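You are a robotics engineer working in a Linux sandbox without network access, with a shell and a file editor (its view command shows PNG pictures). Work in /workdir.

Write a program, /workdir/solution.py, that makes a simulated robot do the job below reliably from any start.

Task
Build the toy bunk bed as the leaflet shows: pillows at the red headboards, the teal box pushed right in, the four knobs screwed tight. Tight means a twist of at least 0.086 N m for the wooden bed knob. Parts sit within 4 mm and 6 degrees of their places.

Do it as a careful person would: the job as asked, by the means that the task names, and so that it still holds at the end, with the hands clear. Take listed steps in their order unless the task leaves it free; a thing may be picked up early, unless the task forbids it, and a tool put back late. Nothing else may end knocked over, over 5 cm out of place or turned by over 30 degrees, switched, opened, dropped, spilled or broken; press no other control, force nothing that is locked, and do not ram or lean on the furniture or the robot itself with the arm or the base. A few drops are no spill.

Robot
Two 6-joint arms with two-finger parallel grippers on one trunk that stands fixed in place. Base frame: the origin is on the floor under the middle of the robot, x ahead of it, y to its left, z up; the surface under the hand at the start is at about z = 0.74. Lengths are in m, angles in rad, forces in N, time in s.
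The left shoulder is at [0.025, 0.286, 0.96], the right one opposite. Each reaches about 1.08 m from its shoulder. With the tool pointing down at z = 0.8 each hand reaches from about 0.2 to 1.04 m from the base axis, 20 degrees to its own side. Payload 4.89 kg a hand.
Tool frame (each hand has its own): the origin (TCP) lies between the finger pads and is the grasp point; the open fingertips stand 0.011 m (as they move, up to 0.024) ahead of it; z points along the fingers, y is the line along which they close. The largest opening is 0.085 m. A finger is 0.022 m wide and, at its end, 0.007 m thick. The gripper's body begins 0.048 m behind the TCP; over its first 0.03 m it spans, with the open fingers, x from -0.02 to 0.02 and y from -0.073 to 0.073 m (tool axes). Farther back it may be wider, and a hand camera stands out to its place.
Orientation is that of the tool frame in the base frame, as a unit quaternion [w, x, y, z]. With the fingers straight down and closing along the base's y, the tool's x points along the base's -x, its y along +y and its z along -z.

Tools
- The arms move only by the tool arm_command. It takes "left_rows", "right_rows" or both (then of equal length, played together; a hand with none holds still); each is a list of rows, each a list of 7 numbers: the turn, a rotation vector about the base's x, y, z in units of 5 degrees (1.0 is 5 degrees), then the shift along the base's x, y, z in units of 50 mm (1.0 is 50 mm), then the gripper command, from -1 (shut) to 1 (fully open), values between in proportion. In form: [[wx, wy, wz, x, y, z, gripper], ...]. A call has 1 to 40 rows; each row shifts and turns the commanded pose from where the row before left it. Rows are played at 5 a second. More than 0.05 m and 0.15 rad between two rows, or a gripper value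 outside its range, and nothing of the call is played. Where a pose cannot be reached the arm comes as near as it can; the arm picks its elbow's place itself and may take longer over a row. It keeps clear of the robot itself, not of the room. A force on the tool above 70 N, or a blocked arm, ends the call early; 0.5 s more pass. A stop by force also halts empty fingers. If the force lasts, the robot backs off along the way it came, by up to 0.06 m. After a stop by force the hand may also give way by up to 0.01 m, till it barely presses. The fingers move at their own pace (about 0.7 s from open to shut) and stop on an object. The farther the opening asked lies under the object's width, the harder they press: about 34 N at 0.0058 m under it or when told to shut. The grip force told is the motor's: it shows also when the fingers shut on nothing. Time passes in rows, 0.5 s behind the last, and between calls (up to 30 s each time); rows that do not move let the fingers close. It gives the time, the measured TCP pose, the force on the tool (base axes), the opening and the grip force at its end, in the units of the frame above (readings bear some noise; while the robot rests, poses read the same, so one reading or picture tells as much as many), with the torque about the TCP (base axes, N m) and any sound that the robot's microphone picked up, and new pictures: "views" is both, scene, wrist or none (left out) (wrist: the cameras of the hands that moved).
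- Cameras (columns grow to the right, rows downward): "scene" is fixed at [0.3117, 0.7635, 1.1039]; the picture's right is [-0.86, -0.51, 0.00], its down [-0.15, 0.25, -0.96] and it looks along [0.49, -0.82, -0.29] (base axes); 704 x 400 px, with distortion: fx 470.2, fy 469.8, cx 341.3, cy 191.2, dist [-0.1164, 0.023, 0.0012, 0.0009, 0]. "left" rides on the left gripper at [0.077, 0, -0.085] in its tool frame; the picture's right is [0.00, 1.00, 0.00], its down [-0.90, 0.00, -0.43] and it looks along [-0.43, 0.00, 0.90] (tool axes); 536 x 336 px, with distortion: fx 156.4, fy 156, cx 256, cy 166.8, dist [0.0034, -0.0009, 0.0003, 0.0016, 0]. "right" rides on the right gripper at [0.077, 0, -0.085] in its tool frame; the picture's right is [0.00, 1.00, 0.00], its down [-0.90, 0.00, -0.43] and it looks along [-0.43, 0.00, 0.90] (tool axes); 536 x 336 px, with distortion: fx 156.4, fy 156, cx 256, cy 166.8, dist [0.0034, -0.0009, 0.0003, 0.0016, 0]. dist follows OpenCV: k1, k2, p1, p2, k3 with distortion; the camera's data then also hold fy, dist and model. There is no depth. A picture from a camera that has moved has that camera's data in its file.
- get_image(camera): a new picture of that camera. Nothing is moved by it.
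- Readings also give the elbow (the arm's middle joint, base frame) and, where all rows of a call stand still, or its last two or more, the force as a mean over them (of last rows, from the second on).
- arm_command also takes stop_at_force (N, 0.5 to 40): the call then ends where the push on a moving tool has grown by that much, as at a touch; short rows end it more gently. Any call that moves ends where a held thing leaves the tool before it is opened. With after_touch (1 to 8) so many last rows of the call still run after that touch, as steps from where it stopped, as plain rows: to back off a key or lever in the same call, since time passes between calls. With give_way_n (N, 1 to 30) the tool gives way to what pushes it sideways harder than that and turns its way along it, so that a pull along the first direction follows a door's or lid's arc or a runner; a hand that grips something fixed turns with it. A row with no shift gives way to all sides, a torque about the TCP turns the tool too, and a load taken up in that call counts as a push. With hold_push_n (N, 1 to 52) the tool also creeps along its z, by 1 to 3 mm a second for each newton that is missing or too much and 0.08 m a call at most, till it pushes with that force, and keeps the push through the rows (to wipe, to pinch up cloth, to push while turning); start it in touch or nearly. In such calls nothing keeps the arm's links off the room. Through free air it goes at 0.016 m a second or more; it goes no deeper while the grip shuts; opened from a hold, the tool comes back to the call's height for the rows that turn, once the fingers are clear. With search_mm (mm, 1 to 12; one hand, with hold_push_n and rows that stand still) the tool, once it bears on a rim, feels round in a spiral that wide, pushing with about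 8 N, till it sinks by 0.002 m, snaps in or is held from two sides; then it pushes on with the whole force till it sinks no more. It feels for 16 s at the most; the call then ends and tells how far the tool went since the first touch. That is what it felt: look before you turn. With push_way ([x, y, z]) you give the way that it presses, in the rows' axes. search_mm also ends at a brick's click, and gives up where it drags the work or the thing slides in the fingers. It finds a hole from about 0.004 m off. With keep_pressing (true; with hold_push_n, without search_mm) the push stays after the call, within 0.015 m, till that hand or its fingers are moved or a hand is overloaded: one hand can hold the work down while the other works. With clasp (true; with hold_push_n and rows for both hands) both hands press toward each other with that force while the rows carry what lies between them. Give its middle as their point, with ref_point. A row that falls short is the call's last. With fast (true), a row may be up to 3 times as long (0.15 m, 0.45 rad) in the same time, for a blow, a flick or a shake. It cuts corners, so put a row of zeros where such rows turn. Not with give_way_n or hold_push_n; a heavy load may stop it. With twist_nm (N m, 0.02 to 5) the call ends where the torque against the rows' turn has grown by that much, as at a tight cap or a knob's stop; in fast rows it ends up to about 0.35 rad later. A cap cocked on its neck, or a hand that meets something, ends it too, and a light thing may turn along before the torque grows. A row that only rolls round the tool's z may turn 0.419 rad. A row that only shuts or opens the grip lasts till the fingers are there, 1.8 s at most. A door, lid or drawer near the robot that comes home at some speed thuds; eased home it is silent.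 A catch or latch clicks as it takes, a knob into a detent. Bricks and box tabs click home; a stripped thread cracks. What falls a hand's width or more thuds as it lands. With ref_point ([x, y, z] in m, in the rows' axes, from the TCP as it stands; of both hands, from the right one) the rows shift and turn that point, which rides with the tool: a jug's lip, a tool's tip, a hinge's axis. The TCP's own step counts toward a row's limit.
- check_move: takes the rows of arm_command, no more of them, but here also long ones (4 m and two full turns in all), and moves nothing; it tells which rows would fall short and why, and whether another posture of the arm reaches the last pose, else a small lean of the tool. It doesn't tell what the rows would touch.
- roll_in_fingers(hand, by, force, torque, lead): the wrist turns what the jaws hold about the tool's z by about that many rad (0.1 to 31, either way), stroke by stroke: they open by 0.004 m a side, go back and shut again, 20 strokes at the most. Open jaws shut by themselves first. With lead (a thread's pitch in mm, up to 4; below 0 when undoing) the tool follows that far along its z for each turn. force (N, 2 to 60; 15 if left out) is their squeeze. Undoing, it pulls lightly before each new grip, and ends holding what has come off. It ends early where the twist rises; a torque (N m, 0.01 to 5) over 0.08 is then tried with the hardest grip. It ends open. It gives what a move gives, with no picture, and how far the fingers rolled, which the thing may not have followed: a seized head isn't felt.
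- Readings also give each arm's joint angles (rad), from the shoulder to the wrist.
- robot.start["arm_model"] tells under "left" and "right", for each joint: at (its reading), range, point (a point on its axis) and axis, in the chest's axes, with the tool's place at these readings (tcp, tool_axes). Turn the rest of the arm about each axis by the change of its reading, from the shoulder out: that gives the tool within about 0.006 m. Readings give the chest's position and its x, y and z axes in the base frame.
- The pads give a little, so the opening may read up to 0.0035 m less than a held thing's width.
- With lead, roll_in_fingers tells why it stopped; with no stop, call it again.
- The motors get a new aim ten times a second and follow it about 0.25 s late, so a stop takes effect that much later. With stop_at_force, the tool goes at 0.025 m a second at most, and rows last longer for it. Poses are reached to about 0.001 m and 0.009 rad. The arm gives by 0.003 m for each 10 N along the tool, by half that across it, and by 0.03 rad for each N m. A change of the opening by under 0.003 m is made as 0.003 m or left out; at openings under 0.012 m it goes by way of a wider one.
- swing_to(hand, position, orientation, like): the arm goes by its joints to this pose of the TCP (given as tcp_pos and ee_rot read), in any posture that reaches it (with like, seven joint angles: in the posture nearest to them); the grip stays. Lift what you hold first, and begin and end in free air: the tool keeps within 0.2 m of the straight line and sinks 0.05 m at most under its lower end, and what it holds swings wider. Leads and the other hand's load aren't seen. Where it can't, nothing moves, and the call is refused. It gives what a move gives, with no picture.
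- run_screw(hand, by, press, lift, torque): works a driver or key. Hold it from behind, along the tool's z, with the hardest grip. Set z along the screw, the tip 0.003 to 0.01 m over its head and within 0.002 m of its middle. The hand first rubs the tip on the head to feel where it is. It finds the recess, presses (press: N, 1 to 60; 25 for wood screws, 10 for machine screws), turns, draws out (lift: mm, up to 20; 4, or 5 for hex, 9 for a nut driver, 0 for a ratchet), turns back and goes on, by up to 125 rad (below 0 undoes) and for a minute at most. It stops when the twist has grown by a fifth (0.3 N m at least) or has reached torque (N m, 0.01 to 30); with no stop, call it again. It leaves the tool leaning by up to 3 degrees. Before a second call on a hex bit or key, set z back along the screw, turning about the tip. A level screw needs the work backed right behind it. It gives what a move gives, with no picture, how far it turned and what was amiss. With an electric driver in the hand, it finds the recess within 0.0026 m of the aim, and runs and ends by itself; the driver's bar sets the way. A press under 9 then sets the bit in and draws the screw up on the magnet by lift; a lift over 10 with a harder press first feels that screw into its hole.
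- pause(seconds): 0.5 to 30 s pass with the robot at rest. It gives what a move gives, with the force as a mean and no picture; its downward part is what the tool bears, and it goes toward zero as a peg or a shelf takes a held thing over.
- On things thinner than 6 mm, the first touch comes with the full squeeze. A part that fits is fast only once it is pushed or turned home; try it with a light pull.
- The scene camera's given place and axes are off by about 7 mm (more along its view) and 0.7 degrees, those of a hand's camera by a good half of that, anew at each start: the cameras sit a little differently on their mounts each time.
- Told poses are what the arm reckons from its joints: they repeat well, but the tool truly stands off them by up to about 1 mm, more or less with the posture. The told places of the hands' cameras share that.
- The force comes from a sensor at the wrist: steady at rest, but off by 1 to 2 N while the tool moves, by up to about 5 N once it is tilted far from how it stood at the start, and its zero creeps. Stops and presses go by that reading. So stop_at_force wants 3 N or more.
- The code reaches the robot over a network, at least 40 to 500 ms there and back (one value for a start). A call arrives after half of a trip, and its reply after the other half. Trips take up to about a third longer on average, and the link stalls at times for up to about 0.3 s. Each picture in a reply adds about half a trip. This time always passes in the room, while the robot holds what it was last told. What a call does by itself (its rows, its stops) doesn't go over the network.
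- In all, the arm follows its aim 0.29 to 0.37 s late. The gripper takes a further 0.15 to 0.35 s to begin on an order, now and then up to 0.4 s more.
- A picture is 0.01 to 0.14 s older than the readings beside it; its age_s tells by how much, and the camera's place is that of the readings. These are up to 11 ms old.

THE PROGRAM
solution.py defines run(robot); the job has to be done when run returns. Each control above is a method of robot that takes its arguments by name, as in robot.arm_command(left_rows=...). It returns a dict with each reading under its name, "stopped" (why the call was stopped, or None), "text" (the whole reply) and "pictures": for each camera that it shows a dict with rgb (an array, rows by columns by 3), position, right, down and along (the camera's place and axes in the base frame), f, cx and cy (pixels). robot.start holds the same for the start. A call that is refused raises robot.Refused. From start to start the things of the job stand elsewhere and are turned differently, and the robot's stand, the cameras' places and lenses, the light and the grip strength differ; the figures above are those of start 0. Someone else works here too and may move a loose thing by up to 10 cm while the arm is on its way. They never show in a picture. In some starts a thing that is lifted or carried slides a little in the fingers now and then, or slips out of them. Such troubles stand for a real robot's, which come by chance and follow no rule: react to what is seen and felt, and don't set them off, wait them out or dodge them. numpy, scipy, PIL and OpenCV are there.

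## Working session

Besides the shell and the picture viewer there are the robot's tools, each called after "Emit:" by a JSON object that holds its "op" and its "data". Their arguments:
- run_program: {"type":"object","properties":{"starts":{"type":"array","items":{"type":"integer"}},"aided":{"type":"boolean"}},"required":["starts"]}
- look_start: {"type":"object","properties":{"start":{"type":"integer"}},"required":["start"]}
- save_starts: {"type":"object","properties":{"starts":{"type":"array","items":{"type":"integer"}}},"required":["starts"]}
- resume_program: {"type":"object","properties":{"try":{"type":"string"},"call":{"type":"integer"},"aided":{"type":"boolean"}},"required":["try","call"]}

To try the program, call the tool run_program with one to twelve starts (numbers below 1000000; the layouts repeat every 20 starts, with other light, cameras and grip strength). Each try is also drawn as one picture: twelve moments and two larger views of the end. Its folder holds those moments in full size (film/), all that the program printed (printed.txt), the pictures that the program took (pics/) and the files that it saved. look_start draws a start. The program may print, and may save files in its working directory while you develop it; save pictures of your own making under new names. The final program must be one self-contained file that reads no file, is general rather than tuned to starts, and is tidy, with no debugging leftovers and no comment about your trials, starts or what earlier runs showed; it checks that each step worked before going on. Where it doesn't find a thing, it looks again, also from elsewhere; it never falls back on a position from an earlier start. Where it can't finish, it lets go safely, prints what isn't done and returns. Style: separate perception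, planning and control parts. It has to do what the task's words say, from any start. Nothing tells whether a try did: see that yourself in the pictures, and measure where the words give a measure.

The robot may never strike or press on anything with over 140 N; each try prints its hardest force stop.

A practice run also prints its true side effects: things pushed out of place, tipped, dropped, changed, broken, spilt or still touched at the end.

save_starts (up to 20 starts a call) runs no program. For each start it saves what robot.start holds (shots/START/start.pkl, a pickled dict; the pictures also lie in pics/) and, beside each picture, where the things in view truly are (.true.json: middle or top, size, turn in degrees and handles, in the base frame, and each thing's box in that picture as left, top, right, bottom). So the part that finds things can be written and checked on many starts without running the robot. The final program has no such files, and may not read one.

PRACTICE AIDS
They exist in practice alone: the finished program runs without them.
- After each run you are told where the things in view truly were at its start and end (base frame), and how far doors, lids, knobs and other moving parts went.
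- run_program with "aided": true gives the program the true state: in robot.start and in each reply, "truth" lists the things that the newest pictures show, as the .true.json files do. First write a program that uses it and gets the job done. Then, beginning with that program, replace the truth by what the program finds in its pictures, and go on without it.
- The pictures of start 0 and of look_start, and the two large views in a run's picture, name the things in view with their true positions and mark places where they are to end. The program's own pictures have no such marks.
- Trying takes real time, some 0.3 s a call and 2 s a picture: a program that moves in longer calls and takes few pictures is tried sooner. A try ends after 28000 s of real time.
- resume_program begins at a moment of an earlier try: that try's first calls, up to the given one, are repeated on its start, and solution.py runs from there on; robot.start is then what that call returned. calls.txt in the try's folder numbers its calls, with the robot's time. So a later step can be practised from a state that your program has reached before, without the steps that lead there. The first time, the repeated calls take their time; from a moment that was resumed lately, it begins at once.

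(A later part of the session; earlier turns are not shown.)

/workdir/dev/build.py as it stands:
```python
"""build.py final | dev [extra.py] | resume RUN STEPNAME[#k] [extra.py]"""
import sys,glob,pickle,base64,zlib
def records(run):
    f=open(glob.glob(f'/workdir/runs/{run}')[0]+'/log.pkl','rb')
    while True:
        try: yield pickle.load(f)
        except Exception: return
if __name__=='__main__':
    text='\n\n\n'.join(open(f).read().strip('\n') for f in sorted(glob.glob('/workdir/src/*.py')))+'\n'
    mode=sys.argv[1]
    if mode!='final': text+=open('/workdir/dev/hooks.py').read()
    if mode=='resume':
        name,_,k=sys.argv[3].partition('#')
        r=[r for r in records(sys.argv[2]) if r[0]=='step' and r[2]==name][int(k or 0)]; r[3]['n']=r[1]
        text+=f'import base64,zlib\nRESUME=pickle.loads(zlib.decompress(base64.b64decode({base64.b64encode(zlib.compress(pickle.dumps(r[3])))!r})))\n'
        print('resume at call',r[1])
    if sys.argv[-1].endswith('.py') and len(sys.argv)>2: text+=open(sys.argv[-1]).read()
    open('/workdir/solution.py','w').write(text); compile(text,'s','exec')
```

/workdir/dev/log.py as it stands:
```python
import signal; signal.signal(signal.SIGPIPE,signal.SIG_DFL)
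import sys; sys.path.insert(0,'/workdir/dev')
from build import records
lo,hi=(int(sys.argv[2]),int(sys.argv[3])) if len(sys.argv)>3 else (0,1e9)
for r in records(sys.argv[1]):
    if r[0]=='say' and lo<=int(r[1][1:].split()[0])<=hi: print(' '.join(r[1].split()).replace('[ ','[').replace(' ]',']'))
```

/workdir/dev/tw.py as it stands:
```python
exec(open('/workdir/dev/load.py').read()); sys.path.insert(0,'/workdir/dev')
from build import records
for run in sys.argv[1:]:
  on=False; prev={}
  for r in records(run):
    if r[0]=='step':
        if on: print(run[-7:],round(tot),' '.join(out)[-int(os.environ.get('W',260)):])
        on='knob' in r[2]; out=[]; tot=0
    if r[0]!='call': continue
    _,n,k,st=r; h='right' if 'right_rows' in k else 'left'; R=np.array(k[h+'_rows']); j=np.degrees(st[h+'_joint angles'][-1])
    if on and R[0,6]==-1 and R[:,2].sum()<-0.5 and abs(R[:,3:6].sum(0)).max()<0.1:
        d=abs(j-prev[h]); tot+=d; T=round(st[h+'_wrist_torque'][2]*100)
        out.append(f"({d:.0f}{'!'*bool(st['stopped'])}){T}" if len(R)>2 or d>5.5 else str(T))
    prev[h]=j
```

Emit:
{"op": "run_program", "data": {"starts": [34,35,36,37,38,39,40,41], "aided": true}}

```text
start 34: the program ran to its end; ended at 1187 s after 580 calls; force stops 0; side effects: none; picture: runs/021_start34/film.png
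truly, at the start (base frame, m): lower toy bunk middle [0.576, -0.057, 0.779], turned -52.0 degrees; upper toy bunk middle [0.685, 0.25, 0.765], turned 91.0 degrees; blue toy mattress middle [0.46, 0.142, 0.76], turned -166.0 degrees; yellow toy mattress middle [0.594, 0.209, 0.76], turned -83.0 degrees; toy bed post middle [0.723, -0.214, 0.81], turned -91.0 degrees; toy bed post middle [0.722, -0.262, 0.81], turned -91.0 degrees; toy bed post middle [0.721, -0.31, 0.81], turned -91.0 degrees; toy bed post middle [0.721, -0.358, 0.81], turned -91.0 degrees; long guard rail middle [0.65, -0.266, 0.775], turned -91.0 degrees; short guard rail middle [0.596, -0.24, 0.775], turned -91.0 degrees; toy ladder middle [0.658, -0.394, 0.83], turned -91.0 degrees; toy bed box middle [0.564, -0.379, 0.773], turned -91.0 degrees; wooden bed knob middle [0.479, -0.218, 0.782], turned -91.0 degrees; wooden bed knob middle [0.478, -0.278, 0.782], turned -91.0 degrees; wooden bed knob middle [0.477, -0.338, 0.782], turned -91.0 degrees; wooden bed knob middle [0.476, -0.398, 0.782], turned -91.0 degrees
truly, at the end (base frame, m): lower toy bunk middle [0.632, -0.05, 0.779], turned -83.0 degrees; upper toy bunk middle [0.64, -0.049, 0.884], turned -83.0 degrees; blue toy mattress middle [0.64, -0.05, 0.79], turned -83.0 degrees; yellow toy mattress middle [0.64, -0.049, 0.892], turned -83.0 degrees; toy bed post middle [0.664, 0.04, 0.831], turned -176.0 degrees; toy bed post middle [0.684, -0.131, 0.831], turned -176.0 degrees; toy bed post middle [0.597, 0.032, 0.831], turned 4.0 degrees; toy bed post middle [0.616, -0.139, 0.831], turned -86.0 degrees; long guard rail middle [0.677, -0.045, 0.898], turned 97.0 degrees; short guard rail middle [0.6, -0.023, 0.898], turned -83.0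 degrees; toy ladder middle [0.595, -0.101, 0.827], turned 97.0 degrees; toy bed box middle [0.625, -0.012, 0.75], turned -84.0 degrees; wooden bed knob middle [0.664, 0.04, 0.905], turned 6.0 degrees; wooden bed knob middle [0.684, -0.131, 0.905], turned 43.0 degrees; wooden bed knob middle [0.597, 0.032, 0.905], turned 46.0 degrees; wooden bed knob middle [0.616, -0.139, 0.905], turned 42.0 degrees
lower bunk: done
teal box: done
blue mattress: done
back head post: done
back foot post: done
front head post: done
front foot post: done
upper bunk: done
back head knob: done
back foot knob: done
front head knob: done
front foot knob: done
yellow mattress: done
long rail: done
short rail: done
ladder: done
The bunk bed is built.
sim 1187 s, cpu 70 s, calls 580

start 35: the program ran to its end; ended at 1228 s after 573 calls; force stops 0; side effects: none; picture: runs/021_start35/film.png
truly, at the start (base frame, m): lower toy bunk middle [0.67, -0.014, 0.779], turned -84.0 degrees; upper toy bunk middle [0.787, 0.226, 0.765], turned -97.0 degrees; blue toy mattress middle [0.577, 0.299, 0.76], turned -123.0 degrees; yellow toy mattress middle [0.686, 0.238, 0.76], turned -97.0 degrees; toy bed post middle [0.833, -0.184, 0.81], turned -93.0 degrees; toy bed post middle [0.831, -0.232, 0.81], turned -93.0 degrees; toy bed post middle [0.828, -0.28, 0.81], turned -93.0 degrees; toy bed post middle [0.825, -0.328, 0.81], turned -93.0 degrees; long guard rail middle [0.758, -0.233, 0.775], turned -93.0 degrees; short guard rail middle [0.705, -0.205, 0.775], turned -93.0 degrees; toy ladder middle [0.761, -0.361, 0.83], turned -93.0 degrees; toy bed box middle [0.667, -0.343, 0.773], turned -93.0 degrees; wooden bed knob middle [0.589, -0.178, 0.782], turned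 -93.0 degrees; wooden bed knob middle [0.586, -0.238, 0.782], turned -93.0 degrees; wooden bed knob middle [0.582, -0.298, 0.782], turned -93.0 degrees; wooden bed knob middle [0.579, -0.357, 0.782], turned -93.0 degrees
truly, at the end (base frame, m): lower toy bunk middle [0.495, -0.016, 0.779], turned -86.0 degrees; upper toy bunk middle [0.504, -0.015, 0.884], turned -86.0 degrees; blue toy mattress middle [0.504, -0.016, 0.79], turned -85.0 degrees; yellow toy mattress middle [0.504, -0.014, 0.892], turned -85.0 degrees; toy bed post middle [0.531, 0.073, 0.831], turned -178.0 degrees; toy bed post middle [0.544, -0.098, 0.831], turned -178.0 degrees; toy bed post middle [0.463, 0.068, 0.831], turned -179.0 degrees; toy bed post middle [0.477, -0.104, 0.831], turned -89.0 degrees; long guard rail middle [0.541, -0.012, 0.898], turned 95.0 degrees; short guard rail middle [0.464, 0.012, 0.898], turned -86.0 degrees; toy ladder middle [0.457, -0.065, 0.827], turned 94.0 degrees; toy bed box middle [0.49, 0.024, 0.75], turned -86.0 degrees; wooden bed knob middle [0.531, 0.073, 0.905], turned 37.0 degrees; wooden bed knob middle [0.544, -0.098, 0.905], turned 36.0 degrees; wooden bed knob middle [0.463, 0.068, 0.905], turned 80.0 degrees; wooden bed knob middle [0.477, -0.104, 0.905], turned 37.0 degrees
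lower bunk: done
teal box: done
blue mattress: done
back head post: done
back foot post: done
front head post: done
front foot post: done
upper bunk: done
back head knob: done
back foot knob: done
front head knob: done
front foot knob: done
yellow mattress: done
long rail: done
short rail: done
ladder: done
The bunk bed is built.
sim 1228 s, cpu 65 s, calls 573

start 36: the program ran to its end; ended at 1197 s after 567 calls; force stops 0; side effects: none; picture: runs/021_start36/film.png
truly, at the start (base frame, m): lower toy bunk middle [0.786, -0.002, 0.779], turned 22.0 degrees; upper toy bunk middle [0.839, 0.261, 0.765], turned -79.0 degrees; blue toy mattress middle [0.609, 0.317, 0.76], turned -118.0 degrees; yellow toy mattress middle [0.74, 0.242, 0.76], turned -79.0 degrees; toy bed post middle [0.868, -0.146, 0.81], turned -90.0 degrees; toy bed post middle [0.868, -0.194, 0.81], turned -90.0 degrees; toy bed post middle [0.868, -0.242, 0.81], turned -90.0 degrees; toy bed post middle [0.869, -0.29, 0.81], turned -90.0 degrees; long guard rail middle [0.796, -0.199, 0.775], turned -90.0 degrees; short guard rail middle [0.741, -0.174, 0.775], turned -90.0 degrees; toy ladder middle [0.807, -0.327, 0.83], turned -90.0 degrees; toy bed box middle [0.712, -0.314, 0.773], turned -90.0 degrees; wooden bed knob middle [0.624, -0.154, 0.782], turned -90.0 degrees; wooden bed knob middle [0.624, -0.214, 0.782], turned -90.0 degrees; wooden bed knob middle [0.625, -0.274, 0.782], turned -90.0 degrees; wooden bed knob middle [0.625, -0.334, 0.782], turned -90.0 degrees
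truly, at the end (base frame, m): lower toy bunk middle [0.51, 0.027, 0.779], turned -92.0 degrees; upper toy bunk middle [0.519, 0.026, 0.884], turned -92.0 degrees; blue toy mattress middle [0.519, 0.027, 0.79], turned -92.0 degrees; yellow toy mattress middle [0.518, 0.027, 0.892], turned -92.0 degrees; toy bed post middle [0.555, 0.111, 0.831], turned 175.0 degrees; toy bed post middle [0.55, -0.061, 0.831], turned 175.0 degrees; toy bed post middle [0.487, 0.114, 0.831], turned 175.0 degrees; toy bed post middle [0.482, -0.058, 0.831], turned -94.0 degrees; long guard rail middle [0.555, 0.025, 0.898], turned 88.0 degrees; short guard rail middle [0.482, 0.058, 0.898], turned -92.0 degrees; toy ladder middle [0.466, -0.018, 0.827], turned 88.0 degrees; toy bed box middle [0.509, 0.068, 0.75], turned -92.0 degrees; wooden bed knob middle [0.555, 0.111, 0.905], turned 39.0 degrees; wooden bed knob middle [0.55, -0.061, 0.905], turned 5.0 degrees; wooden bed knob middle [0.487, 0.114, 0.905], turned 36.0 degrees; wooden bed knob middle [0.482, -0.058, 0.905], turned 46.0 degrees
lower bunk: done
teal box: done
blue mattress: done
back head post: done
back foot post: done
front head post: done
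front foot post: done
upper bunk: done
back head knob: done
back foot knob: done
front head knob: done
front foot knob: done
yellow mattress: done
long rail: done
short rail: done
ladder: done
The bunk bed is built.
sim 1197 s, cpu 86 s, calls 567

start 37: the program ran to its end; ended at 1113 s after 567 calls; force stops 0; side effects: none; picture: runs/021_start37/film.png
truly, at the start (base frame, m): lower toy bunk middle [0.73, 0.057, 0.779], turned -173.0 degrees; upper toy bunk middle [0.793, 0.295, 0.765], turned -90.0 degrees; blue toy mattress middle [0.563, 0.274, 0.76], turned -52.0 degrees; yellow toy mattress middle [0.686, 0.375, 0.76], turned -97.0 degrees; toy bed post middle [0.811, -0.108, 0.81], turned -97.0 degrees; toy bed post middle [0.805, -0.155, 0.81], turned -97.0 degrees; toy bed post middle [0.8, -0.203, 0.81], turned -97.0 degrees; toy bed post middle [0.794, -0.251, 0.81], turned -97.0 degrees; long guard rail middle [0.733, -0.152, 0.775], turned -97.0 degrees; short guard rail middle [0.682, -0.121, 0.775], turned -97.0 degrees; toy ladder middle [0.728, -0.28, 0.83], turned -97.0 degrees; toy bed box middle [0.636, -0.256, 0.773], turned -97.0 degrees; wooden bed knob middle [0.568, -0.087, 0.782], turned -97.0 degrees; wooden bed knob middle [0.561, -0.147, 0.782], turned -97.0 degrees; wooden bed knob middle [0.554, -0.206, 0.782], turned -97.0 degrees; wooden bed knob middle [0.547, -0.266, 0.782], turned -97.0 degrees
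truly, at the end (base frame, m): lower toy bunk middle [0.455, 0.079, 0.779], turned -91.0 degrees; upper toy bunk middle [0.464, 0.078, 0.884], turned -92.0 degrees; blue toy mattress middle [0.463, 0.079, 0.79], turned -91.0 degrees; yellow toy mattress middle [0.463, 0.079, 0.892], turned -91.0 degrees; toy bed post middle [0.499, 0.164, 0.831], turned 176.0 degrees; toy bed post middle [0.495, -0.008, 0.831], turned 176.0 degrees; toy bed post middle [0.431, 0.165, 0.831], turned -94.0 degrees; toy bed post middle [0.427, -0.006, 0.831], turned -95.0 degrees; long guard rail middle [0.501, 0.077, 0.898], turned 88.0 degrees; short guard rail middle [0.427, 0.11, 0.898], turned -91.0 degrees; toy ladder middle [0.411, 0.034, 0.827], turned -91.0 degrees; toy bed box middle [0.453, 0.119, 0.75], turned -91.0 degrees; wooden bed knob middle [0.499, 0.164, 0.905], turned 31.0 degrees; wooden bed knob middle [0.495, -0.008, 0.905], turned 29.0 degrees; wooden bed knob middle [0.431, 0.165, 0.905], turned 29.0 degrees; wooden bed knob middle [0.427, -0.006, 0.905], turned 73.0 degrees
lower bunk: done
teal box: done
blue mattress: done
back head post: done
back foot post: done
front head post: done
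front foot post: done
upper bunk: done
back head knob: done
back foot knob: done
front head knob: done
front foot knob: done
yellow mattress: done
long rail: done
short rail: done
ladder: done
The bunk bed is built.
sim 1113 s, cpu 60 s, calls 567

start 38: the program ran to its end; ended at 1183 s after 563 calls; force stops 0; side effects: none; picture: runs/021_start38/film.png
truly, at the start (base frame, m): lower toy bunk middle [0.755, 0.121, 0.779], turned 93.0 degrees; upper toy bunk middle [0.843, 0.345, 0.765], turned -90.0 degrees; blue toy mattress middle [0.636, 0.239, 0.76], turned 98.0 degrees; yellow toy mattress middle [0.742, 0.345, 0.76], turned -90.0 degrees; toy bed post middle [0.875, -0.065, 0.81], turned -82.0 degrees; toy bed post middle [0.881, -0.112, 0.81], turned -82.0 degrees; toy bed post middle [0.888, -0.16, 0.81], turned -82.0 degrees; toy bed post middle [0.895, -0.207, 0.81], turned -82.0 degrees; long guard rail middle [0.811, -0.128, 0.775], turned -82.0 degrees; short guard rail middle [0.753, -0.111, 0.775], turned -82.0 degrees; toy ladder middle [0.839, -0.253, 0.83], turned -82.0 degrees; toy bed box middle [0.744, -0.253, 0.773], turned -82.0 degrees; wooden bed knob middle [0.634, -0.107, 0.782], turned -82.0 degrees; wooden bed knob middle [0.643, -0.167, 0.782], turned -82.0 degrees; wooden bed knob middle [0.651, -0.226, 0.782], turned -82.0 degrees; wooden bed knob middle [0.66, -0.286, 0.782], turned -82.0 degrees
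truly, at the end (base frame, m): lower toy bunk middle [0.515, 0.026, 0.779], turned -86.0 degrees; upper toy bunk middle [0.524, 0.026, 0.884], turned -87.0 degrees; blue toy mattress middle [0.524, 0.028, 0.79], turned -86.0 degrees; yellow toy mattress middle [0.742, 0.345, 0.76], turned -90.0 degrees; toy bed post middle [0.552, 0.114, 0.831], turned -179.0 degrees; toy bed post middle [0.563, -0.057, 0.831], turned -180.0 degrees; toy bed post middle [0.484, 0.11, 0.831], turned -180.0 degrees; toy bed post middle [0.495, -0.061, 0.831], turned -87.0 degrees; long guard rail middle [0.811, -0.128, 0.775], turned -82.0 degrees; short guard rail middle [0.753, -0.111, 0.775], turned -82.0 degrees; toy ladder middle [0.839, -0.253, 0.83], turned -82.0 degrees; toy bed box middle [0.504, 0.066, 0.75], turned -88.0 degrees; wooden bed knob middle [0.552, 0.114, 0.905], turned 52.0 degrees; wooden bed knob middle [0.563, -0.057, 0.905], turned 20.0 degrees; wooden bed knob middle [0.485, 0.11, 0.905], turned 53.0 degrees; wooden bed knob middle [0.66, -0.286, 0.782], turned -82.0 degrees
lower bunk: the lower bunk slipped out of the fingers; looking again
lower bunk: done
teal box: done
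blue mattress: done
back head post: done
back foot post: done
front head post: done
front foot post: done
upper bunk: done
back head knob: done
back foot knob: done
front head knob: done
front foot knob: the fingers met something on their way to the knob; looking again
front foot knob: the fingers met something on their way to the knob; looking again
front foot knob: the fingers met something on their way to the knob; looking again
front foot knob: the fingers met something on their way to the knob; looking again
front foot knob: the fingers met something on their way to the knob; looking again
front foot knob: the fingers met something on their way to the knob; looking again
Giving up: the front foot knob could not be fitted. Not done: front foot knob, yellow mattress, long rail, short rail, ladder.
sim 1183 s, cpu 137 s, calls 563

start 39: the program ran to its end; ended at 1347 s after 574 calls; force stops 0; side effects: none; picture: runs/021_start39/film.png
truly, at the start (base frame, m): lower toy bunk middle [0.749, 0.092, 0.779], turned -104.0 degrees; upper toy bunk middle [0.845, 0.356, 0.765], turned -89.0 degrees; blue toy mattress middle [0.611, 0.278, 0.76], turned 32.0 degrees; yellow toy mattress middle [0.739, 0.426, 0.76], turned -82.0 degrees; toy bed post middle [0.884, -0.087, 0.81], turned -95.0 degrees; toy bed post middle [0.879, -0.135, 0.81], turned -95.0 degrees; toy bed post middle [0.875, -0.182, 0.81], turned -95.0 degrees; toy bed post middle [0.87, -0.23, 0.81], turned -95.0 degrees; long guard rail middle [0.807, -0.133, 0.775], turned -95.0 degrees; short guard rail middle [0.755, -0.103, 0.775], turned -95.0 degrees; toy ladder middle [0.805, -0.261, 0.83], turned -95.0 degrees; toy bed box middle [0.712, -0.239, 0.773],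 turned -95.0 degrees; wooden bed knob middle [0.64, -0.072, 0.782], turned -95.0 degrees; wooden bed knob middle [0.635, -0.132, 0.782], turned -95.0 degrees; wooden bed knob middle [0.629, -0.191, 0.782], turned -95.0 degrees; wooden bed knob middle [0.623, -0.251, 0.782], turned -95.0 degrees
truly, at the end (base frame, m): lower toy bunk middle [0.512, 0.023, 0.779], turned -85.0 degrees; upper toy bunk middle [0.52, 0.023, 0.884], turned -85.0 degrees; blue toy mattress middle [0.52, 0.025, 0.793], turned -84.0 degrees; yellow toy mattress middle [0.521, 0.025, 0.892], turned -85.0 degrees; toy bed post middle [0.546, 0.112, 0.831], turned -177.0 degrees; toy bed post middle [0.562, -0.059, 0.831], turned -178.0 degrees; toy bed post middle [0.478, 0.106, 0.831], turned -177.0 degrees; toy bed post middle [0.494, -0.065, 0.831], turned -88.0 degrees; long guard rail middle [0.556, 0.026, 0.898], turned 95.0 degrees; short guard rail middle [0.48, 0.05, 0.898], turned -85.0 degrees; toy ladder middle [0.473, -0.027, 0.827], turned -84.0 degrees; toy bed box middle [0.506, 0.063, 0.75], turned -85.0 degrees; wooden bed knob middle [0.546, 0.112, 0.905], turned 17.0 degrees; wooden bed knob middle [0.562, -0.059, 0.905], turned 22.0 degrees; wooden bed knob middle [0.478, 0.106, 0.905], turned 88.0 degrees; wooden bed knob middle [0.494, -0.065, 0.905], turned 31.0 degrees
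lower bunk: done
teal box: done
blue mattress: done
back head post: done
back foot post: done
front head post: done
front foot post: done
upper bunk: done
back head knob: done
back foot knob: done
front head knob: done
front foot knob: done
yellow mattress: done
long rail: done
short rail: done
ladder: done
The bunk bed is built.
sim 1346 s, cpu 114 s, calls 574

start 40: the program ran to its end; ended at 1297 s after 564 calls; force stops 0; side effects: none; picture: runs/021_start40/film.png
truly, at the start (base frame, m): lower toy bunk middle [0.822, 0.069, 0.779], turned -175.0 degrees; upper toy bunk middle [0.888, 0.291, 0.765], turned -86.0 degrees; blue toy mattress middle [0.665, 0.322, 0.76], turned -90.0 degrees; yellow toy mattress middle [0.787, 0.285, 0.76], turned -86.0 degrees; toy bed post middle [0.935, -0.095, 0.81], turned -99.0 degrees; toy bed post middle [0.927, -0.143, 0.81], turned -99.0 degrees; toy bed post middle [0.92, -0.19, 0.81], turned -99.0 degrees; toy bed post middle [0.912, -0.237, 0.81], turned -99.0 degrees; long guard rail middle [0.855, -0.136, 0.775], turned -99.0 degrees; short guard rail middle [0.805, -0.103, 0.775], turned -99.0 degrees; toy ladder middle [0.845, -0.264, 0.83], turned -99.0 degrees; toy bed box middle [0.754, -0.237, 0.773], turned -99.0 degrees; wooden bed knob middle [0.692, -0.065, 0.782], turned -99.0 degrees; wooden bed knob middle [0.683, -0.124, 0.782], turned -99.0 degrees; wooden bed knob middle [0.674, -0.183, 0.782], turned -99.0 degrees; wooden bed knob middle [0.664, -0.243, 0.782], turned -99.0 degrees
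truly, at the end (base frame, m): lower toy bunk middle [0.549, 0.03, 0.779], turned -92.0 degrees; upper toy bunk middle [0.557, 0.03, 0.884], turned -92.0 degrees; blue toy mattress middle [0.557, 0.03, 0.79], turned -92.0 degrees; yellow toy mattress middle [0.557, 0.029, 0.892], turned -92.0 degrees; toy bed post middle [0.595, 0.114, 0.831], turned -5.0 degrees; toy bed post middle [0.587, -0.057, 0.831], turned 175.0 degrees; toy bed post middle [0.527, 0.117, 0.831], turned 175.0 degrees; toy bed post middle [0.519, -0.055, 0.831], turned -95.0 degrees; long guard rail middle [0.594, 0.028, 0.898], turned 88.0 degrees; short guard rail middle [0.521, 0.061, 0.898], turned -92.0 degrees; toy ladder middle [0.504, -0.014, 0.827], turned -92.0 degrees; toy bed box middle [0.547, 0.07, 0.75], turned -91.0 degrees; wooden bed knob middle [0.595, 0.114, 0.905], turned 6.0 degrees; wooden bed knob middle [0.587, -0.057, 0.905], turned -7.0 degrees; wooden bed knob middle [0.527, 0.117, 0.905], turned 62.0 degrees; wooden bed knob middle [0.519, -0.055, 0.905], turned -4.0 degrees
lower bunk: done
teal box: done
blue mattress: done
back head post: done
back foot post: done
front head post: done
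front foot post: done
upper bunk: done
back head knob: done
back foot knob: done
front head knob: done
front foot knob: done
yellow mattress: done
long rail: done
short rail: done
ladder: done
The bunk bed is built.
sim 1296 s, cpu 86 s, calls 564

start 41: the program ran to its end; ended at 242 s after 117 calls; force stops 0; side effects: none; picture: runs/021_start41/film.png
truly, at the start (base frame, m): lower toy bunk middle [0.702, 0.007, 0.779], turned -72.0 degrees; upper toy bunk middle [0.735, 0.248, 0.765], turned -89.0 degrees; blue toy mattress middle [0.515, 0.146, 0.76], turned 103.0 degrees; yellow toy mattress middle [0.634, 0.246, 0.76], turned -89.0 degrees; toy bed post middle [0.777, -0.161, 0.81], turned -94.0 degrees; toy bed post middle [0.773, -0.209, 0.81], turned -94.0 degrees; toy bed post middle [0.769, -0.257, 0.81], turned -94.0 degrees; toy bed post middle [0.766, -0.305, 0.81], turned -94.0 degrees; long guard rail middle [0.701, -0.209, 0.775], turned -94.0 degrees; short guard rail middle [0.648, -0.179, 0.775], turned -94.0 degrees; toy ladder middle [0.701, -0.337, 0.83], turned -94.0 degrees; toy bed box middle [0.608, -0.317, 0.773], turned -94.0 degrees; wooden bed knob middle [0.533, -0.15, 0.782], turned -94.0 degrees; wooden bed knob middle [0.528, -0.21, 0.782], turned -94.0 degrees; wooden bed knob middle [0.524, -0.27, 0.782], turned -94.0 degrees; wooden bed knob middle [0.519, -0.33, 0.782], turned -94.0 degrees
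truly, at the end (base frame, m): lower toy bunk middle [0.402, -0.061, 0.779], turned -91.0 degrees; upper toy bunk middle [0.735, 0.248, 0.765], turned -89.0 degrees; blue toy mattress middle [0.411, -0.06, 0.79], turned -90.0 degrees; yellow toy mattress middle [0.634, 0.246, 0.76], turned -89.0 degrees; toy bed post middle [0.537, -0.082, 0.757], turned -60.0 degrees; toy bed post middle [0.773, -0.209, 0.81], turned -94.0 degrees; toy bed post middle [0.769, -0.257, 0.81], turned -94.0 degrees; toy bed post middle [0.766, -0.305, 0.81], turned -94.0 degrees; long guard rail middle [0.701, -0.209, 0.775], turned -94.0 degrees; short guard rail middle [0.648, -0.179, 0.775], turned -94.0 degrees; toy ladder middle [0.701, -0.337, 0.83], turned -94.0 degrees; toy bed box middle [0.401, -0.02, 0.75], turned -91.0 degrees; wooden bed knob middle [0.533, -0.15, 0.782], turned -94.0 degrees; wooden bed knob middle [0.528, -0.21, 0.782], turned -94.0 degrees; wooden bed knob middle [0.524, -0.27, 0.782], turned -94.0 degrees; wooden bed knob middle [0.519, -0.33, 0.782], turned -94.0 degrees
lower bunk: done
teal box: done
blue mattress: done
back head post: the post slipped out of the fingers; looking again
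back head post: the post slipped out of the fingers; looking again
back head post: the post slipped out of the fingers; looking again
back head post: the post slipped out of the fingers; looking again
back head post: the post slipped out of the fingers; looking again
back head post: the post slipped out of the fingers; looking again
Giving up: the back head post could not be fitted. Not done: back head post, back foot post, front head post, front foot post, upper bunk, back head knob, back foot knob, front head knob, front foot knob, yellow mattress, long rail, short rail, ladder.
sim 242 s, cpu 32 s, calls 117
```

```bash
cd /workdir; python3 dev/log.py 021_start41 100 120 | cut -c1-200 | head -32; echo; python3 dev/log.py 021_start38 | awk '/STEP front foot knob/{f++} f==1||f==2{print}' | grep -v -E "strayed|locate [^k]" | cut -c1-170 | head -24; echo; python3 dev/log.py 021_start38 19 33 | cut -c1-170
```

```text
[100 209s] > r 15 5 [776. -164.1 852.2] F [0.1 -0.5 -0.2] T 0.0 o 30.0
[101 209s] locate post True like 0.53 moved [1.2 1.1] tilt 0.2 err [-1.1 -1. 0.7] yaw -0.1 truetilt 0 0.8s
[102 211s] > r 2 5 [776.1 -161.8 852.1] F [0.2 -0.4 -0.2] T 0.01 o 30.0
[103 212s] > r 1 [776.2 -161.8 852.1] F [0.2 -0.8 -0.1] T 0.01 o 16.0
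[104 215s] > r 8 20 [776.1 -161.8 884.] F [0.1 -0.2 -1.2] T 0.0 o 16.0
[105 220s] > r 25 [482.4 3.2 930.2] F [0.4 -0.5 -0.3] T 0.0 o 0.0 stopped in row 20 (right hand): the held thing left the tool
[105 220s] TROUBLE the post slipped out of the fingers
[106 221s] > l 4 [330.9 267.9 1030.] F [-0.2 -0.5 -1.4] T 0.02 o 15.2
[106 221s] STEP back head post
[106 221s] PICK post right at [32.2 -0.3 -0.4 -23.3] to [35.9 -0.1 -0.1 -36.7] tool [0. -0. 106.5] open 30
[107 223s] > l 7 [332.1 268.2 959.9] F [-0.4 -0.1 -0.4] T 0.04 o 15.2
[107 223s] TROUBLE the post slipped out of the fingers
[108 225s] > l 4 [331.4 268.2 1029.4] F [-0.1 -0.3 -1.4] T 0.01 o 15.2
[108 225s] STEP back head post
[108 225s] PICK post right at [32.2 -0.3 -0.4 -23.3] to [35.9 -0.1 -0.1 -36.7] tool [0. -0. 106.5] open 30
[109 227s] > l 7 [332.7 269.2 959.8] F [-0.1 -0.2 -0.2] T 0.02 o 15.2
[109 227s] TROUBLE the post slipped out of the fingers
[110 229s] > l 4 [331.9 269.1 1029.7] F [-0.3 -0.7 -1.2] T 0.01 o 15.2
[110 229s] STEP back head post
[110 229s] PICK post right at [32.2 -0.3 -0.4 -23.3] to [35.9 -0.1 -0.1 -36.7] tool [0. -0. 106.5] open 30
[111 231s] > l 7 [332. 268.8 960.4] F [0. -0.2 -0.1] T 0.01 o 15.2
[111 231s] TROUBLE the post slipped out of the fingers
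[112 233s] > l 4 [331.8 269.1 1029.] F [0.2 -0.4 -1.1] T 0.0 o 15.2
[112 233s] STEP back head post
[112 233s] PICK post right at [32.2 -0.3 -0.4 -23.3] to [35.9 -0.1 -0.1 -36.7] tool [0. -0. 106.5] open 30
[113 235s] > l 7 [332. 267.8 960.7] F [-0.5 -0.7 -0.1] T 0.06 o 15.2
[113 235s] TROUBLE the post slipped out of the fingers
[114 237s] > l 4 [331.4 268.2 1029.8] F [0.1 -0.6 -1.] T 0.0 o 15.2
[114 237s] STEP back head post
[114 237s] PICK post right at [32.2 -0.3 -0.4 -23.3] to [35.9 -0.1 -0.1 -36.7] tool [0. 0. 106.5] open 30
[115 239s] > l 7 [333. 268.8 960.1] F [-0.1 -0.2 0.1] T 0.02 o 15.2
[115 239s] TROUBLE the post slipped out of the fingers

[439 904s] STEP front foot knob
[439 904s] PICK knob right at [0.1 -0.2 0. 18.8] to [25.8 0. 0.1 -22.1] tool [0. -0. 43.8] open 36
[440 911s] > r 28 [381.5 -305.7 960.] F [1.2 1.3 0.7] T 0.02 o 32.0
[441 916s] > l 18 [381. 183.1 960.2] F [-0.2 0.3 1.4] T 0.04 o 16.3
[442 920s] > r 15 [660.6 -284.4 877.1] F [-0.3 0.1 1.] T 0.01 o 32.0
[443 921s] > r 1 [660.5 -284.4 877.1] F [-0.1 -0.1 1.] T 0.01 o 36.0
[444 921s] locate knob True like 0.70 moved [0.6 0.1] tilt 0.2 err [0.5 1.6 0.6] yaw 10.9 truetilt 0 0.0s
[445 924s] > r 16 5 [660.3 -284.2 840.1] F [0.1 0.1 0.6] T 0.0 o 36.0 stopped in row 10 (right hand): FORCE
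[445 924s] TROUBLE the fingers met something on their way to the knob
[446 926s] > l 4 [380.1 183.5 1029.2] F [0.1 0.2 0.8] T 0.0 o 16.3
[447 928s] > r 7 [659.9 -284.6 1020.1] F [0.4 0.3 0.5] T 0.01 o 36.0
[448 929s] > l 2 [380.4 183.4 1029.3] F [0.4 -0.1 0.8] T 0.01 o 16.3
[449 930s] > r 2 [660. -284.5 1019.9] F [0.5 0.3 0.5] T -0.01 o 36.0
[450 933s] > r 9 [560.5 -260.2 1020.1] F [1. -0.3 1.3] T 0.06 o 36.0
[453 938s] > r 18 [659.8 -260.2 1020.3] F [-0.1 0.6 0.7] T 0.0 o 36.0
[456 942s] > r 17 [720.2 -260.1 1020.2] F [-0.8 0.4 0.3] T 0.0 o 36.0
[459 947s] > r 18 [661.5 -239.5 1020.] F [0.9 0.2 0.9] T 0.01 o 36.0
[461 947s] locate knob True like 0.66 moved [0.4 0.1] tilt 0.2 err [0.8 1.3 0.6] yaw 10.9 truetilt 0 2.3s
[461 947s] STEP front foot knob
[461 947s] PICK knob right at [0.2 -0.1 -0.1 18.8] to [25.6 0.1 0.1 -22.2] tool [0. -0. 43.8] open 36
[462 959s] > l 18 [381.3 181.3 960.4] F [0.4 0.2 1.7] T 0.02 o 16.3
[463 964s] > r 23 [661.2 -284.7 876.8] F [0.2 0. 1.2] T 0.01 o 36.0
[464 964s] locate knob True like 0.68 moved [0.3 0.2] tilt 0.4 err [0.7 1.5 0.6] yaw 10.9 truetilt 0 0.0s
[465 967s] > r 15 5 [661. -284.4 842.1] F [0.6 -0.1 0.8] T 0.01 o 36.0 stopped in row 9 (right hand): FORCE

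[19 24s] STEP lower bunk
[19 24s] PICK lower bunk left at [-19.4 0. 0. -157.] to [-19.8 -0. 0. 19.8] tool [-86. 0. 74.5] open 22
[20 49s] > r 17 [395. -129.6 960.3] F [2.5 0.6 0.4] T 0.08 o 85.3
[21 51s] > r 1 [395. -129.6 960.3] F [2.2 0.6 0.3] T 0.07 o 15.0
[22 60s] > l 40 [754.5 46.6 891.3] F [0.2 0.2 -0.1] T 0.01 o 85.3
[23 62s] > l 5 [754.4 33.3 883.7] F [0.1 0.3 0.] T 0.02 o 85.3
[24 64s] > l 1 [754.4 33.3 883.8] F [-0.2 0.4 0.1] T 0.02 o 22.4
[25 64s] locate lower bunk True like 0.71 moved [1.3 0.1] tilt 0.0 err [-0.3 -0.7 0.2] yaw 0.7 truetilt 0 0.1s
[26 68s] > l 15 5 [751.8 33.3 815.6] F [-0.1 -0.1 0.6] T 0.0 o 22.4
[27 68s] locate lower bunk True like 0.68 moved [0.5 0.1] tilt 0.1 err [-0.7 -0.4 0.2] yaw 0.7 truetilt 0 0.1s
[28 69s] > l 2 5 [751.3 34.1 814.9] F [-0.2 0.2 0.5] T -0.01 o 22.4
[29 71s] > l 1 [751.4 34.1 814.8] F [0.5 -0.2 0.4] T -0.09 o 8.2
[30 73s] > l 5 20 [751.2 34.8 829.5] F [-0.6 -0.3 -3.3] T 0.0 o 8.2
[31 74s] > l 31 [742.6 37.6 871.2] F [0.1 -0.4 -0.3] T 0.01 o 0.0 stopped in row 4 (left hand): the held thing left the tool
[31 74s] TROUBLE the lower bunk slipped out of the fingers
[32 76s] > l 1 [742.5 37.4 871.4] F [0.1 -0.1 -0.3] T 0.0 o 15.0
[33 78s] > l 6 [742.1 37.6 1019.5] F [0.1 0. -0.7] T -0.02 o 15.0
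```

```bash
cd /workdir && python3 dev/log.py 021_start39 | awk '/STEP blue/{f=1} /STEP back head post/{exit} f{print}' | grep -v "locate lower" | cut -c1-150 | tail -17; python3 dev/log.py 021_start39 | grep "strayed blue"; W=150 python3 dev/tw.py 021_start34 021_start35 021_start39 021_start40
```

```text
[75 173s] locate blue mattress True like 0.70 moved [0.5 0.5] tilt 5.3 err [-0.3 0.8 -0.7] yaw 0.0 truetilt 6 0.0s
[76 178s] > l 15 5 [608.5 278.4 776.] F [0.9 -0.5 0.9] T 0.03 o 73.3
[77 178s] locate blue mattress True like 0.71 moved [1.1 1.2] tilt 6.1 err [-1. 0.4 0.] yaw 0.3 truetilt 6 0.0s
[78 180s] > l 2 5 [608.6 278.2 776.8] F [0.6 -0.8 0.6] T 0.02 o 73.3
[79 182s] > l 1 [608.4 278.2 776.8] F [0.7 -1.2 0.8] T 0.03 o 58.7
[80 185s] > l 5 20 [608.2 278.2 791.9] F [1. -0.5 0.] T -0.01 o 58.7
[81 190s] > l 24 [510.9 29.5 842.4] F [1. -0.9 0.8] T 0.01 o 58.7
[83 190s] follow_load blue mattress True like 0.71 moved [0.9 0.5] tilt 0.9 err [0.6 -0.1 -0.3] yaw -0.4 truetilt 1 0.1s
[84 194s] > l 6 5 [512.4 29.1 817.9] F [0.4 -0.1 0.7] T 0.0 o 58.7
[86 194s] follow_load blue mattress True like 0.59 moved [2.2 0.7] tilt 0.7 err [0.2 -1.4 -1.6] yaw -0.1 truetilt 0 0.1s
[87 197s] > l 2 5 [511.4 30.8 816.6] F [1. -1.2 1.1] T 0.01 o 58.7
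[88 199s] > l 6 4 [511.1 30.8 810.4] F [1.2 -0.7 1.6] T 0.01 o 58.7 stopped in row 6 (left hand): FORCE
[89 200s] > l 3 8 [511.4 30.7 810.2] F [-1. -1.2 6.9] T 0.14 o 58.7
[91 200s] follow_load blue mattress True like 0.57 moved [0.3 0.2] tilt 0.7 err [0.4 -1.6 -1.4] yaw 0.2 truetilt 2 0.1s
[92 204s] > l 1 [511.4 30.6 810.1] F [0.6 -1.5 0.6] T 0.01 o 66.9
[93 207s] > l 11 10 [511.3 30.6 852.4] F [0.9 -1.1 0.3] T -0.01 o 66.9
[95 207s] align blue mattress None like 0.61 moved [1.1 2.6] tilt 2.6 err [1. -1.9 -2.3] yaw 0.8 truetilt 2 0.1s
[571 1332s] strayed blue mattress False like 0.28 moved [0. 0.] tilt 0.4 err [-0.8 -1.5 -3.1] yaw -0.4 truetilt 2 4.8s
start34 2187 (240)2 (310)1 (310)0 (310)2 (310)1 (310)1 (310)2 (76!)0 12 17 21
start34 2184 (239)0 (310)0 (310)2 (310)0 (310)0 (310)1 (310)1 (74!)-7 12 14 17
start34 2188 (239)0 (310)1 (311)1 (310)1 (310)1 (310)1 (311)1 (73!)-5 7 10 13 15
start34 2186 (239)1 (310)0 (310)0 (310)0 (310)0 (310)2 (310)1 (62!)-2 4 7 9 12 13 14 19
start35 2180 (240)1 (310)2 (310)1 (310)1 (310)1 (310)0 (310)3 (74!)3 15 17
start35 2193 (239)1 (310)1 (310)-1 (310)2 (310)1 (310)2 (310)2 (85!)0 10 14 17
start35 2197 (240)2 (310)1 (310)2 (311)2 (310)0 (310)0 (310)1 (73!)-6 9 12 14 9 15 16
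start35 2193 (239)1 (310)2 (310)1 (309)1 (311)1 (311)1 (310)1 (75!)-6 9 11 13 17 17
start39 2183 (241)-2 (310)1 (310)0 (310)0 (310)0 (310)0 (310)0 (71!)-11 11 14 17
start39 2185 (241)-1 (310)1 (310)0 (310)1 (310)-1 (310)0 (310)0 (74!)-11 11 13 16
start39 2189 (240)1 (309)1 (310)0 (310)1 (310)1 (311)1 (310)0 (70!)-4 8 9 11 14 16
start39 2187 (241)0 (310)1 (310)1 (310)0 (310)1 (310)0 (310)0 (75!)-10 12 14 16
start40 2186 (240)2 (310)4 (310)3 (310)3 (310)4 (310)3 (310)3 (67!)-5 9 11 14 19 19
start40 2208 (239)2 (310)3 (310)4 (311)3 (310)3 (311)3 (310)2 (84!)-6 10 12 15 15 16 19
start40 2188 (240)4 (310)3 (310)4 (310)3 (310)3 (310)2 (310)4 (77!)-6 13 17 18
start40 2184 (240)4 (310)3 (310)4 (310)5 (310)3 (310)4 (310)4 (76!)-6 17 16
```

```bash
cd /workdir && python3 dev/log.py 021_start38 440 600 | grep -E "FORCE|PICK" | cut -c1-170; for s in 34 35 36 37 38 39 40 41; do python3 dev/log.py 021_start$s | grep -E "heard|FORCE" | grep -v "o 0.0" | sed "s/^/$s /" | awk '{print $1,$2,$6,$7,$8,$9,$10,$14,$18,$19,$20,$22}' | tr '\n' '|'; echo; done; ls runs/021_start38/film; python3 - <<'E'
import cv2,glob,numpy as np
d='/workdir/runs/021_start38/'
a=[cv2.imread(f) for f in [glob.glob(d+'pics/444_*.png')[0]]+sorted(glob.glob(d+'film/*.png'))[-3:-1]]
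a=[cv2.resize(m,(int(m.shape[1]*360/m.shape[0]),360)) for m in a]
cv2.imwrite('/workdir/v/a.png',np.hstack(a))
E
```

```text
[445 924s] > r 16 5 [660.3 -284.2 840.1] F [0.1 0.1 0.6] T 0.0 o 36.0 stopped in row 10 (right hand): FORCE
[461 947s] PICK knob right at [0.2 -0.1 -0.1 18.8] to [25.6 0.1 0.1 -22.2] tool [0. -0. 43.8] open 36
[465 967s] > r 15 5 [661. -284.4 842.1] F [0.6 -0.1 0.8] T 0.01 o 36.0 stopped in row 9 (right hand): FORCE
[481 990s] PICK knob right at [0.2 -0.3 -0.2 18.7] to [25.7 0.2 0.1 -22.2] tool [0. -0. 43.8] open 36
[485 1010s] > r 16 5 [660.6 -284. 838.8] F [0.4 0.3 0.9] T 0.01 o 36.0 stopped in row 11 (right hand): FORCE
[501 1034s] PICK knob right at [0.2 -0.4 -0.2 18.7] to [25.7 0.2 0. -22.2] tool [-0. -0. 43.8] open 36
[505 1054s] > r 16 5 [661.5 -283.9 827.3] F [0.1 2.6 -0.8] T 0.01 o 35.7 stopped in row 13 (right hand): FORCE
[521 1078s] PICK knob right at [0.2 -0.5 -0.3 18.6] to [25.6 0.2 0.1 -22.1] tool [0. 0. 43.8] open 36
[525 1098s] > r 16 5 [660.6 -284.3 836.4] F [0.4 -0.1 0.9] T -0.01 o 36.0 stopped in row 11 (right hand): FORCE
[541 1122s] PICK knob right at [0.3 -0.4 -0.4 18.6] to [25.6 0.2 0.1 -22.1] tool [0. 0. 43.8] open 36
[545 1145s] > r 15 5 [660.6 -284.6 839.1] F [-0.2 -0.1 0.6] T -0.01 o 36.0 stopped in row 10 (right hand): FORCE
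34 [34 7 4 [630.9 36. 815.] -2.5] 8.1 stopped in 7|34 [94 6 4 [631.8 -49.9 808.2] 1.2] 58.8 stopped in 6|34 [118 9 4 [667.8 36.1 889.2] 0.2] 15.9 stopped in 5|34 [166 9 4 [597.2 35.7 873.2] 1.1] 15.9 stopped in 9|34 [190 9 4 [595.8 -135.5 890.] -0.6] 15.9 stopped in 4|34 [215 12 4 [631. 37.8 912.9] 1.] 8.1 stopped in 12|34 [238 5 4 [666.1 36.7 936.4] 0.] 21.6 stopped in 5|34 [412 5 4 [618.2 -140. 936.9] 0.1] 21.6 stopped in 5|
35 [34 6 4 [490.6 76.7 814.9] -1.4] 7.9 stopped in 6|35 [88 6 4 [492.2 -10.7 807.6] 1.] 58.7 stopped in 6|35 [136 9 4 [522.7 -97.2 890.3] -1.2] 15.8 stopped in 4|35 [208 12 4 [491.8 76.3 913.2] 0.7] 7.9 stopped in 12|35 [231 5 4 [527.7 73.8 937.8] 0.9] 21.5 stopped in 5|35 [345 5 4 [460.9 66.2 937.6] 0.7] 21.5 stopped in 5|35 [466 6 4 [502.8 -15.6 909.8] 0.4] 58.7 stopped in 6|35 [490 7 4 [539.8 -12.6 932.6] 1.] 7.9 stopped in 7|35 [513 6 4 [463. 10. 941.6] -0.9] 7.9 stopped in 5|
36 [34 6 4 [520.7 116.5 815.3] -2.2] 8.0 stopped in 6|36 [88 6 4 [520.3 30.9 808.8] 1.5] 59.2 stopped in 6|36 [207 12 4 [521.2 117.7 914.1] 0.2] 8.0 stopped in 12|36 [230 5 4 [557.2 114.6 938.2] 0.7] 21.6 stopped in 5|36 [346 5 4 [489.3 115.8 938.5] 0.1] 21.6 stopped in 5|36 [406 5 4 [483.5 -59.1 937.2] 0.5] 21.3 stopped in 5|36 [467 6 4 [518. 26. 910.7] 0.3] 58.8 stopped in 6|36 [491 7 4 [556.2 26.4 943.9] -0.4] 8.0 stopped in 5|
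37 [34 6 4 [460.7 166.3 814.8] -1.4] 8.1 stopped in 6|37 [88 6 4 [462.2 77.7 807.8] 1.] 58.8 stopped in 6|37 [112 9 4 [498.4 164.5 888.8] -0.2] 16.0 stopped in 4|37 [208 12 4 [465.5 166.2 913.8] 1.4] 8.1 stopped in 12|37 [411 5 4 [427.3 -6.8 937.2] 1.] 21.6 stopped in 5|37 [468 6 4 [462.6 77.6 910.2] 1.7] 59.2 stopped in 6|37 [492 7 4 [500.4 77. 933.2] 1.] 8.1 stopped in 7|
38 [63 7 4 [510. 115.7 814.8] -1.6] 8.2 stopped in 7|38 [140 9 4 [552.9 115.3 890.3] 0.9] 16.0 stopped in 4|38 [188 9 4 [485.7 118.7 890.9] 0.7] 16.0 stopped in 4|38 [213 9 4 [475.9 -52.7 891.] 1.2] 16.0 stopped in 3|38 [214 8 8 [475.9 -52.7 891.] 1.3] 16.0 stopped in 3|38 [215 8 12 [475.9 -52.6 891.] 1.2] 16.0 stopped in 4|38 [225 9 4 [475.7 -52.2 889.7] 0.5] 16.0 stopped in 4|38 [226 8 8 [475.9 -52.3 889.7] 1.3] 16.0 stopped in 3|38 [227 8 12 [476.1 -52.6 889.6] 0.8] 16.0 stopped in 4|38 [237 9 4 [475.3 -53.4 873.1] 0.3] 16.0 stopped in 9|38 [261 12 4 [519.3 117.2 912.8] 1.7] 8.2 stopped in 12|38 [284 5 4 [551.7 116.2 936.9] 1.] 21.1 stopped in 5|38 [399 5 4 [484.3 111.2 936.6] 0.8] 21.8 stopped in 5|38 [445 16 5 [660.3 -284.2 840.1] 0.6] 36.0 stopped in 10|38 [465 15 5 [661. -284.4 842.1] 0.8] 36.0 stopped in 9|38 [485 16 5 [660.6 -284. 838.8] 0.9] 36.0 stopped in 11|38 [505 16 5 [661.5 -283.9 827.3] -0.8] 35.7 stopped in 13|38 [525 16 5 [660.6 -284.3 836.4] 0.9] 36.0 stopped in 11|38 [545 15 5 [660.6 -284.6 839.1] 0.6] 36.0 stopped in 10|
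39 [34 6 4 [509.3 115.3 815.] -1.6] 7.9 stopped in 6|39 [88 6 4 [511.1 30.8 810.4] 1.6] 58.7 stopped in 6|39 [137 9 4 [543.6 -57. 889.5] 0.6] 16.1 stopped in 4|39 [185 9 4 [476.9 -57.2 889.3] 0.4] 16.1 stopped in 4|39 [210 12 4 [510.7 114.3 913.3] 0.5] 7.9 stopped in 12|39 [408 5 4 [495.6 -65.5 937.3] 0.] 21.1 stopped in 5|39 [490 6 4 [556.7 28. 942.6] 0.8] 7.9 stopped in 4|39 [514 7 4 [480.2 49.5 940.4] 0.2] 7.9 stopped in 5|
40 [34 6 4 [560. -57.2 811.5] -3.] 8.0 stopped in 6|40 [88 6 4 [560.2 29.6 808.8] -0.1] 59.2 stopped in 6|40 [183 9 4 [520. -56.9 874.1] 0.9] 15.9 stopped in 9|40 [207 12 4 [559.6 115.8 912.6] 0.3] 8.0 stopped in 12|40 [290 5 4 [592.2 -55.7 937.] -0.1] 21.2 stopped in 5|40 [350 5 4 [525.9 116.5 937.3] 0.6] 21.6 stopped in 5|40 [408 5 4 [521.4 -55.9 937.6] 0.5] 21.6 stopped in 5|40 [465 6 4 [557. 29. 910.1] 1.1] 58.8 stopped in 6|40 [489 7 4 [593.6 28.3 934.1] 0.9] 8.0 stopped in 7|
41 [34 6 4 [409.5 25.7 814.5] -1.9] 8.0 stopped in 6|41 [88 6 4 [411.2 -60. 811.8] 0.4] 58.9 stopped in 6|
00_0s.png
01_68s.png
02_94s.png
03_161s.png
04_202s.png
05_297s.png
06_371s.png
07_514s.png
08_640s.png
09_892s.png
10_1056s.png
11_1183s.png
```

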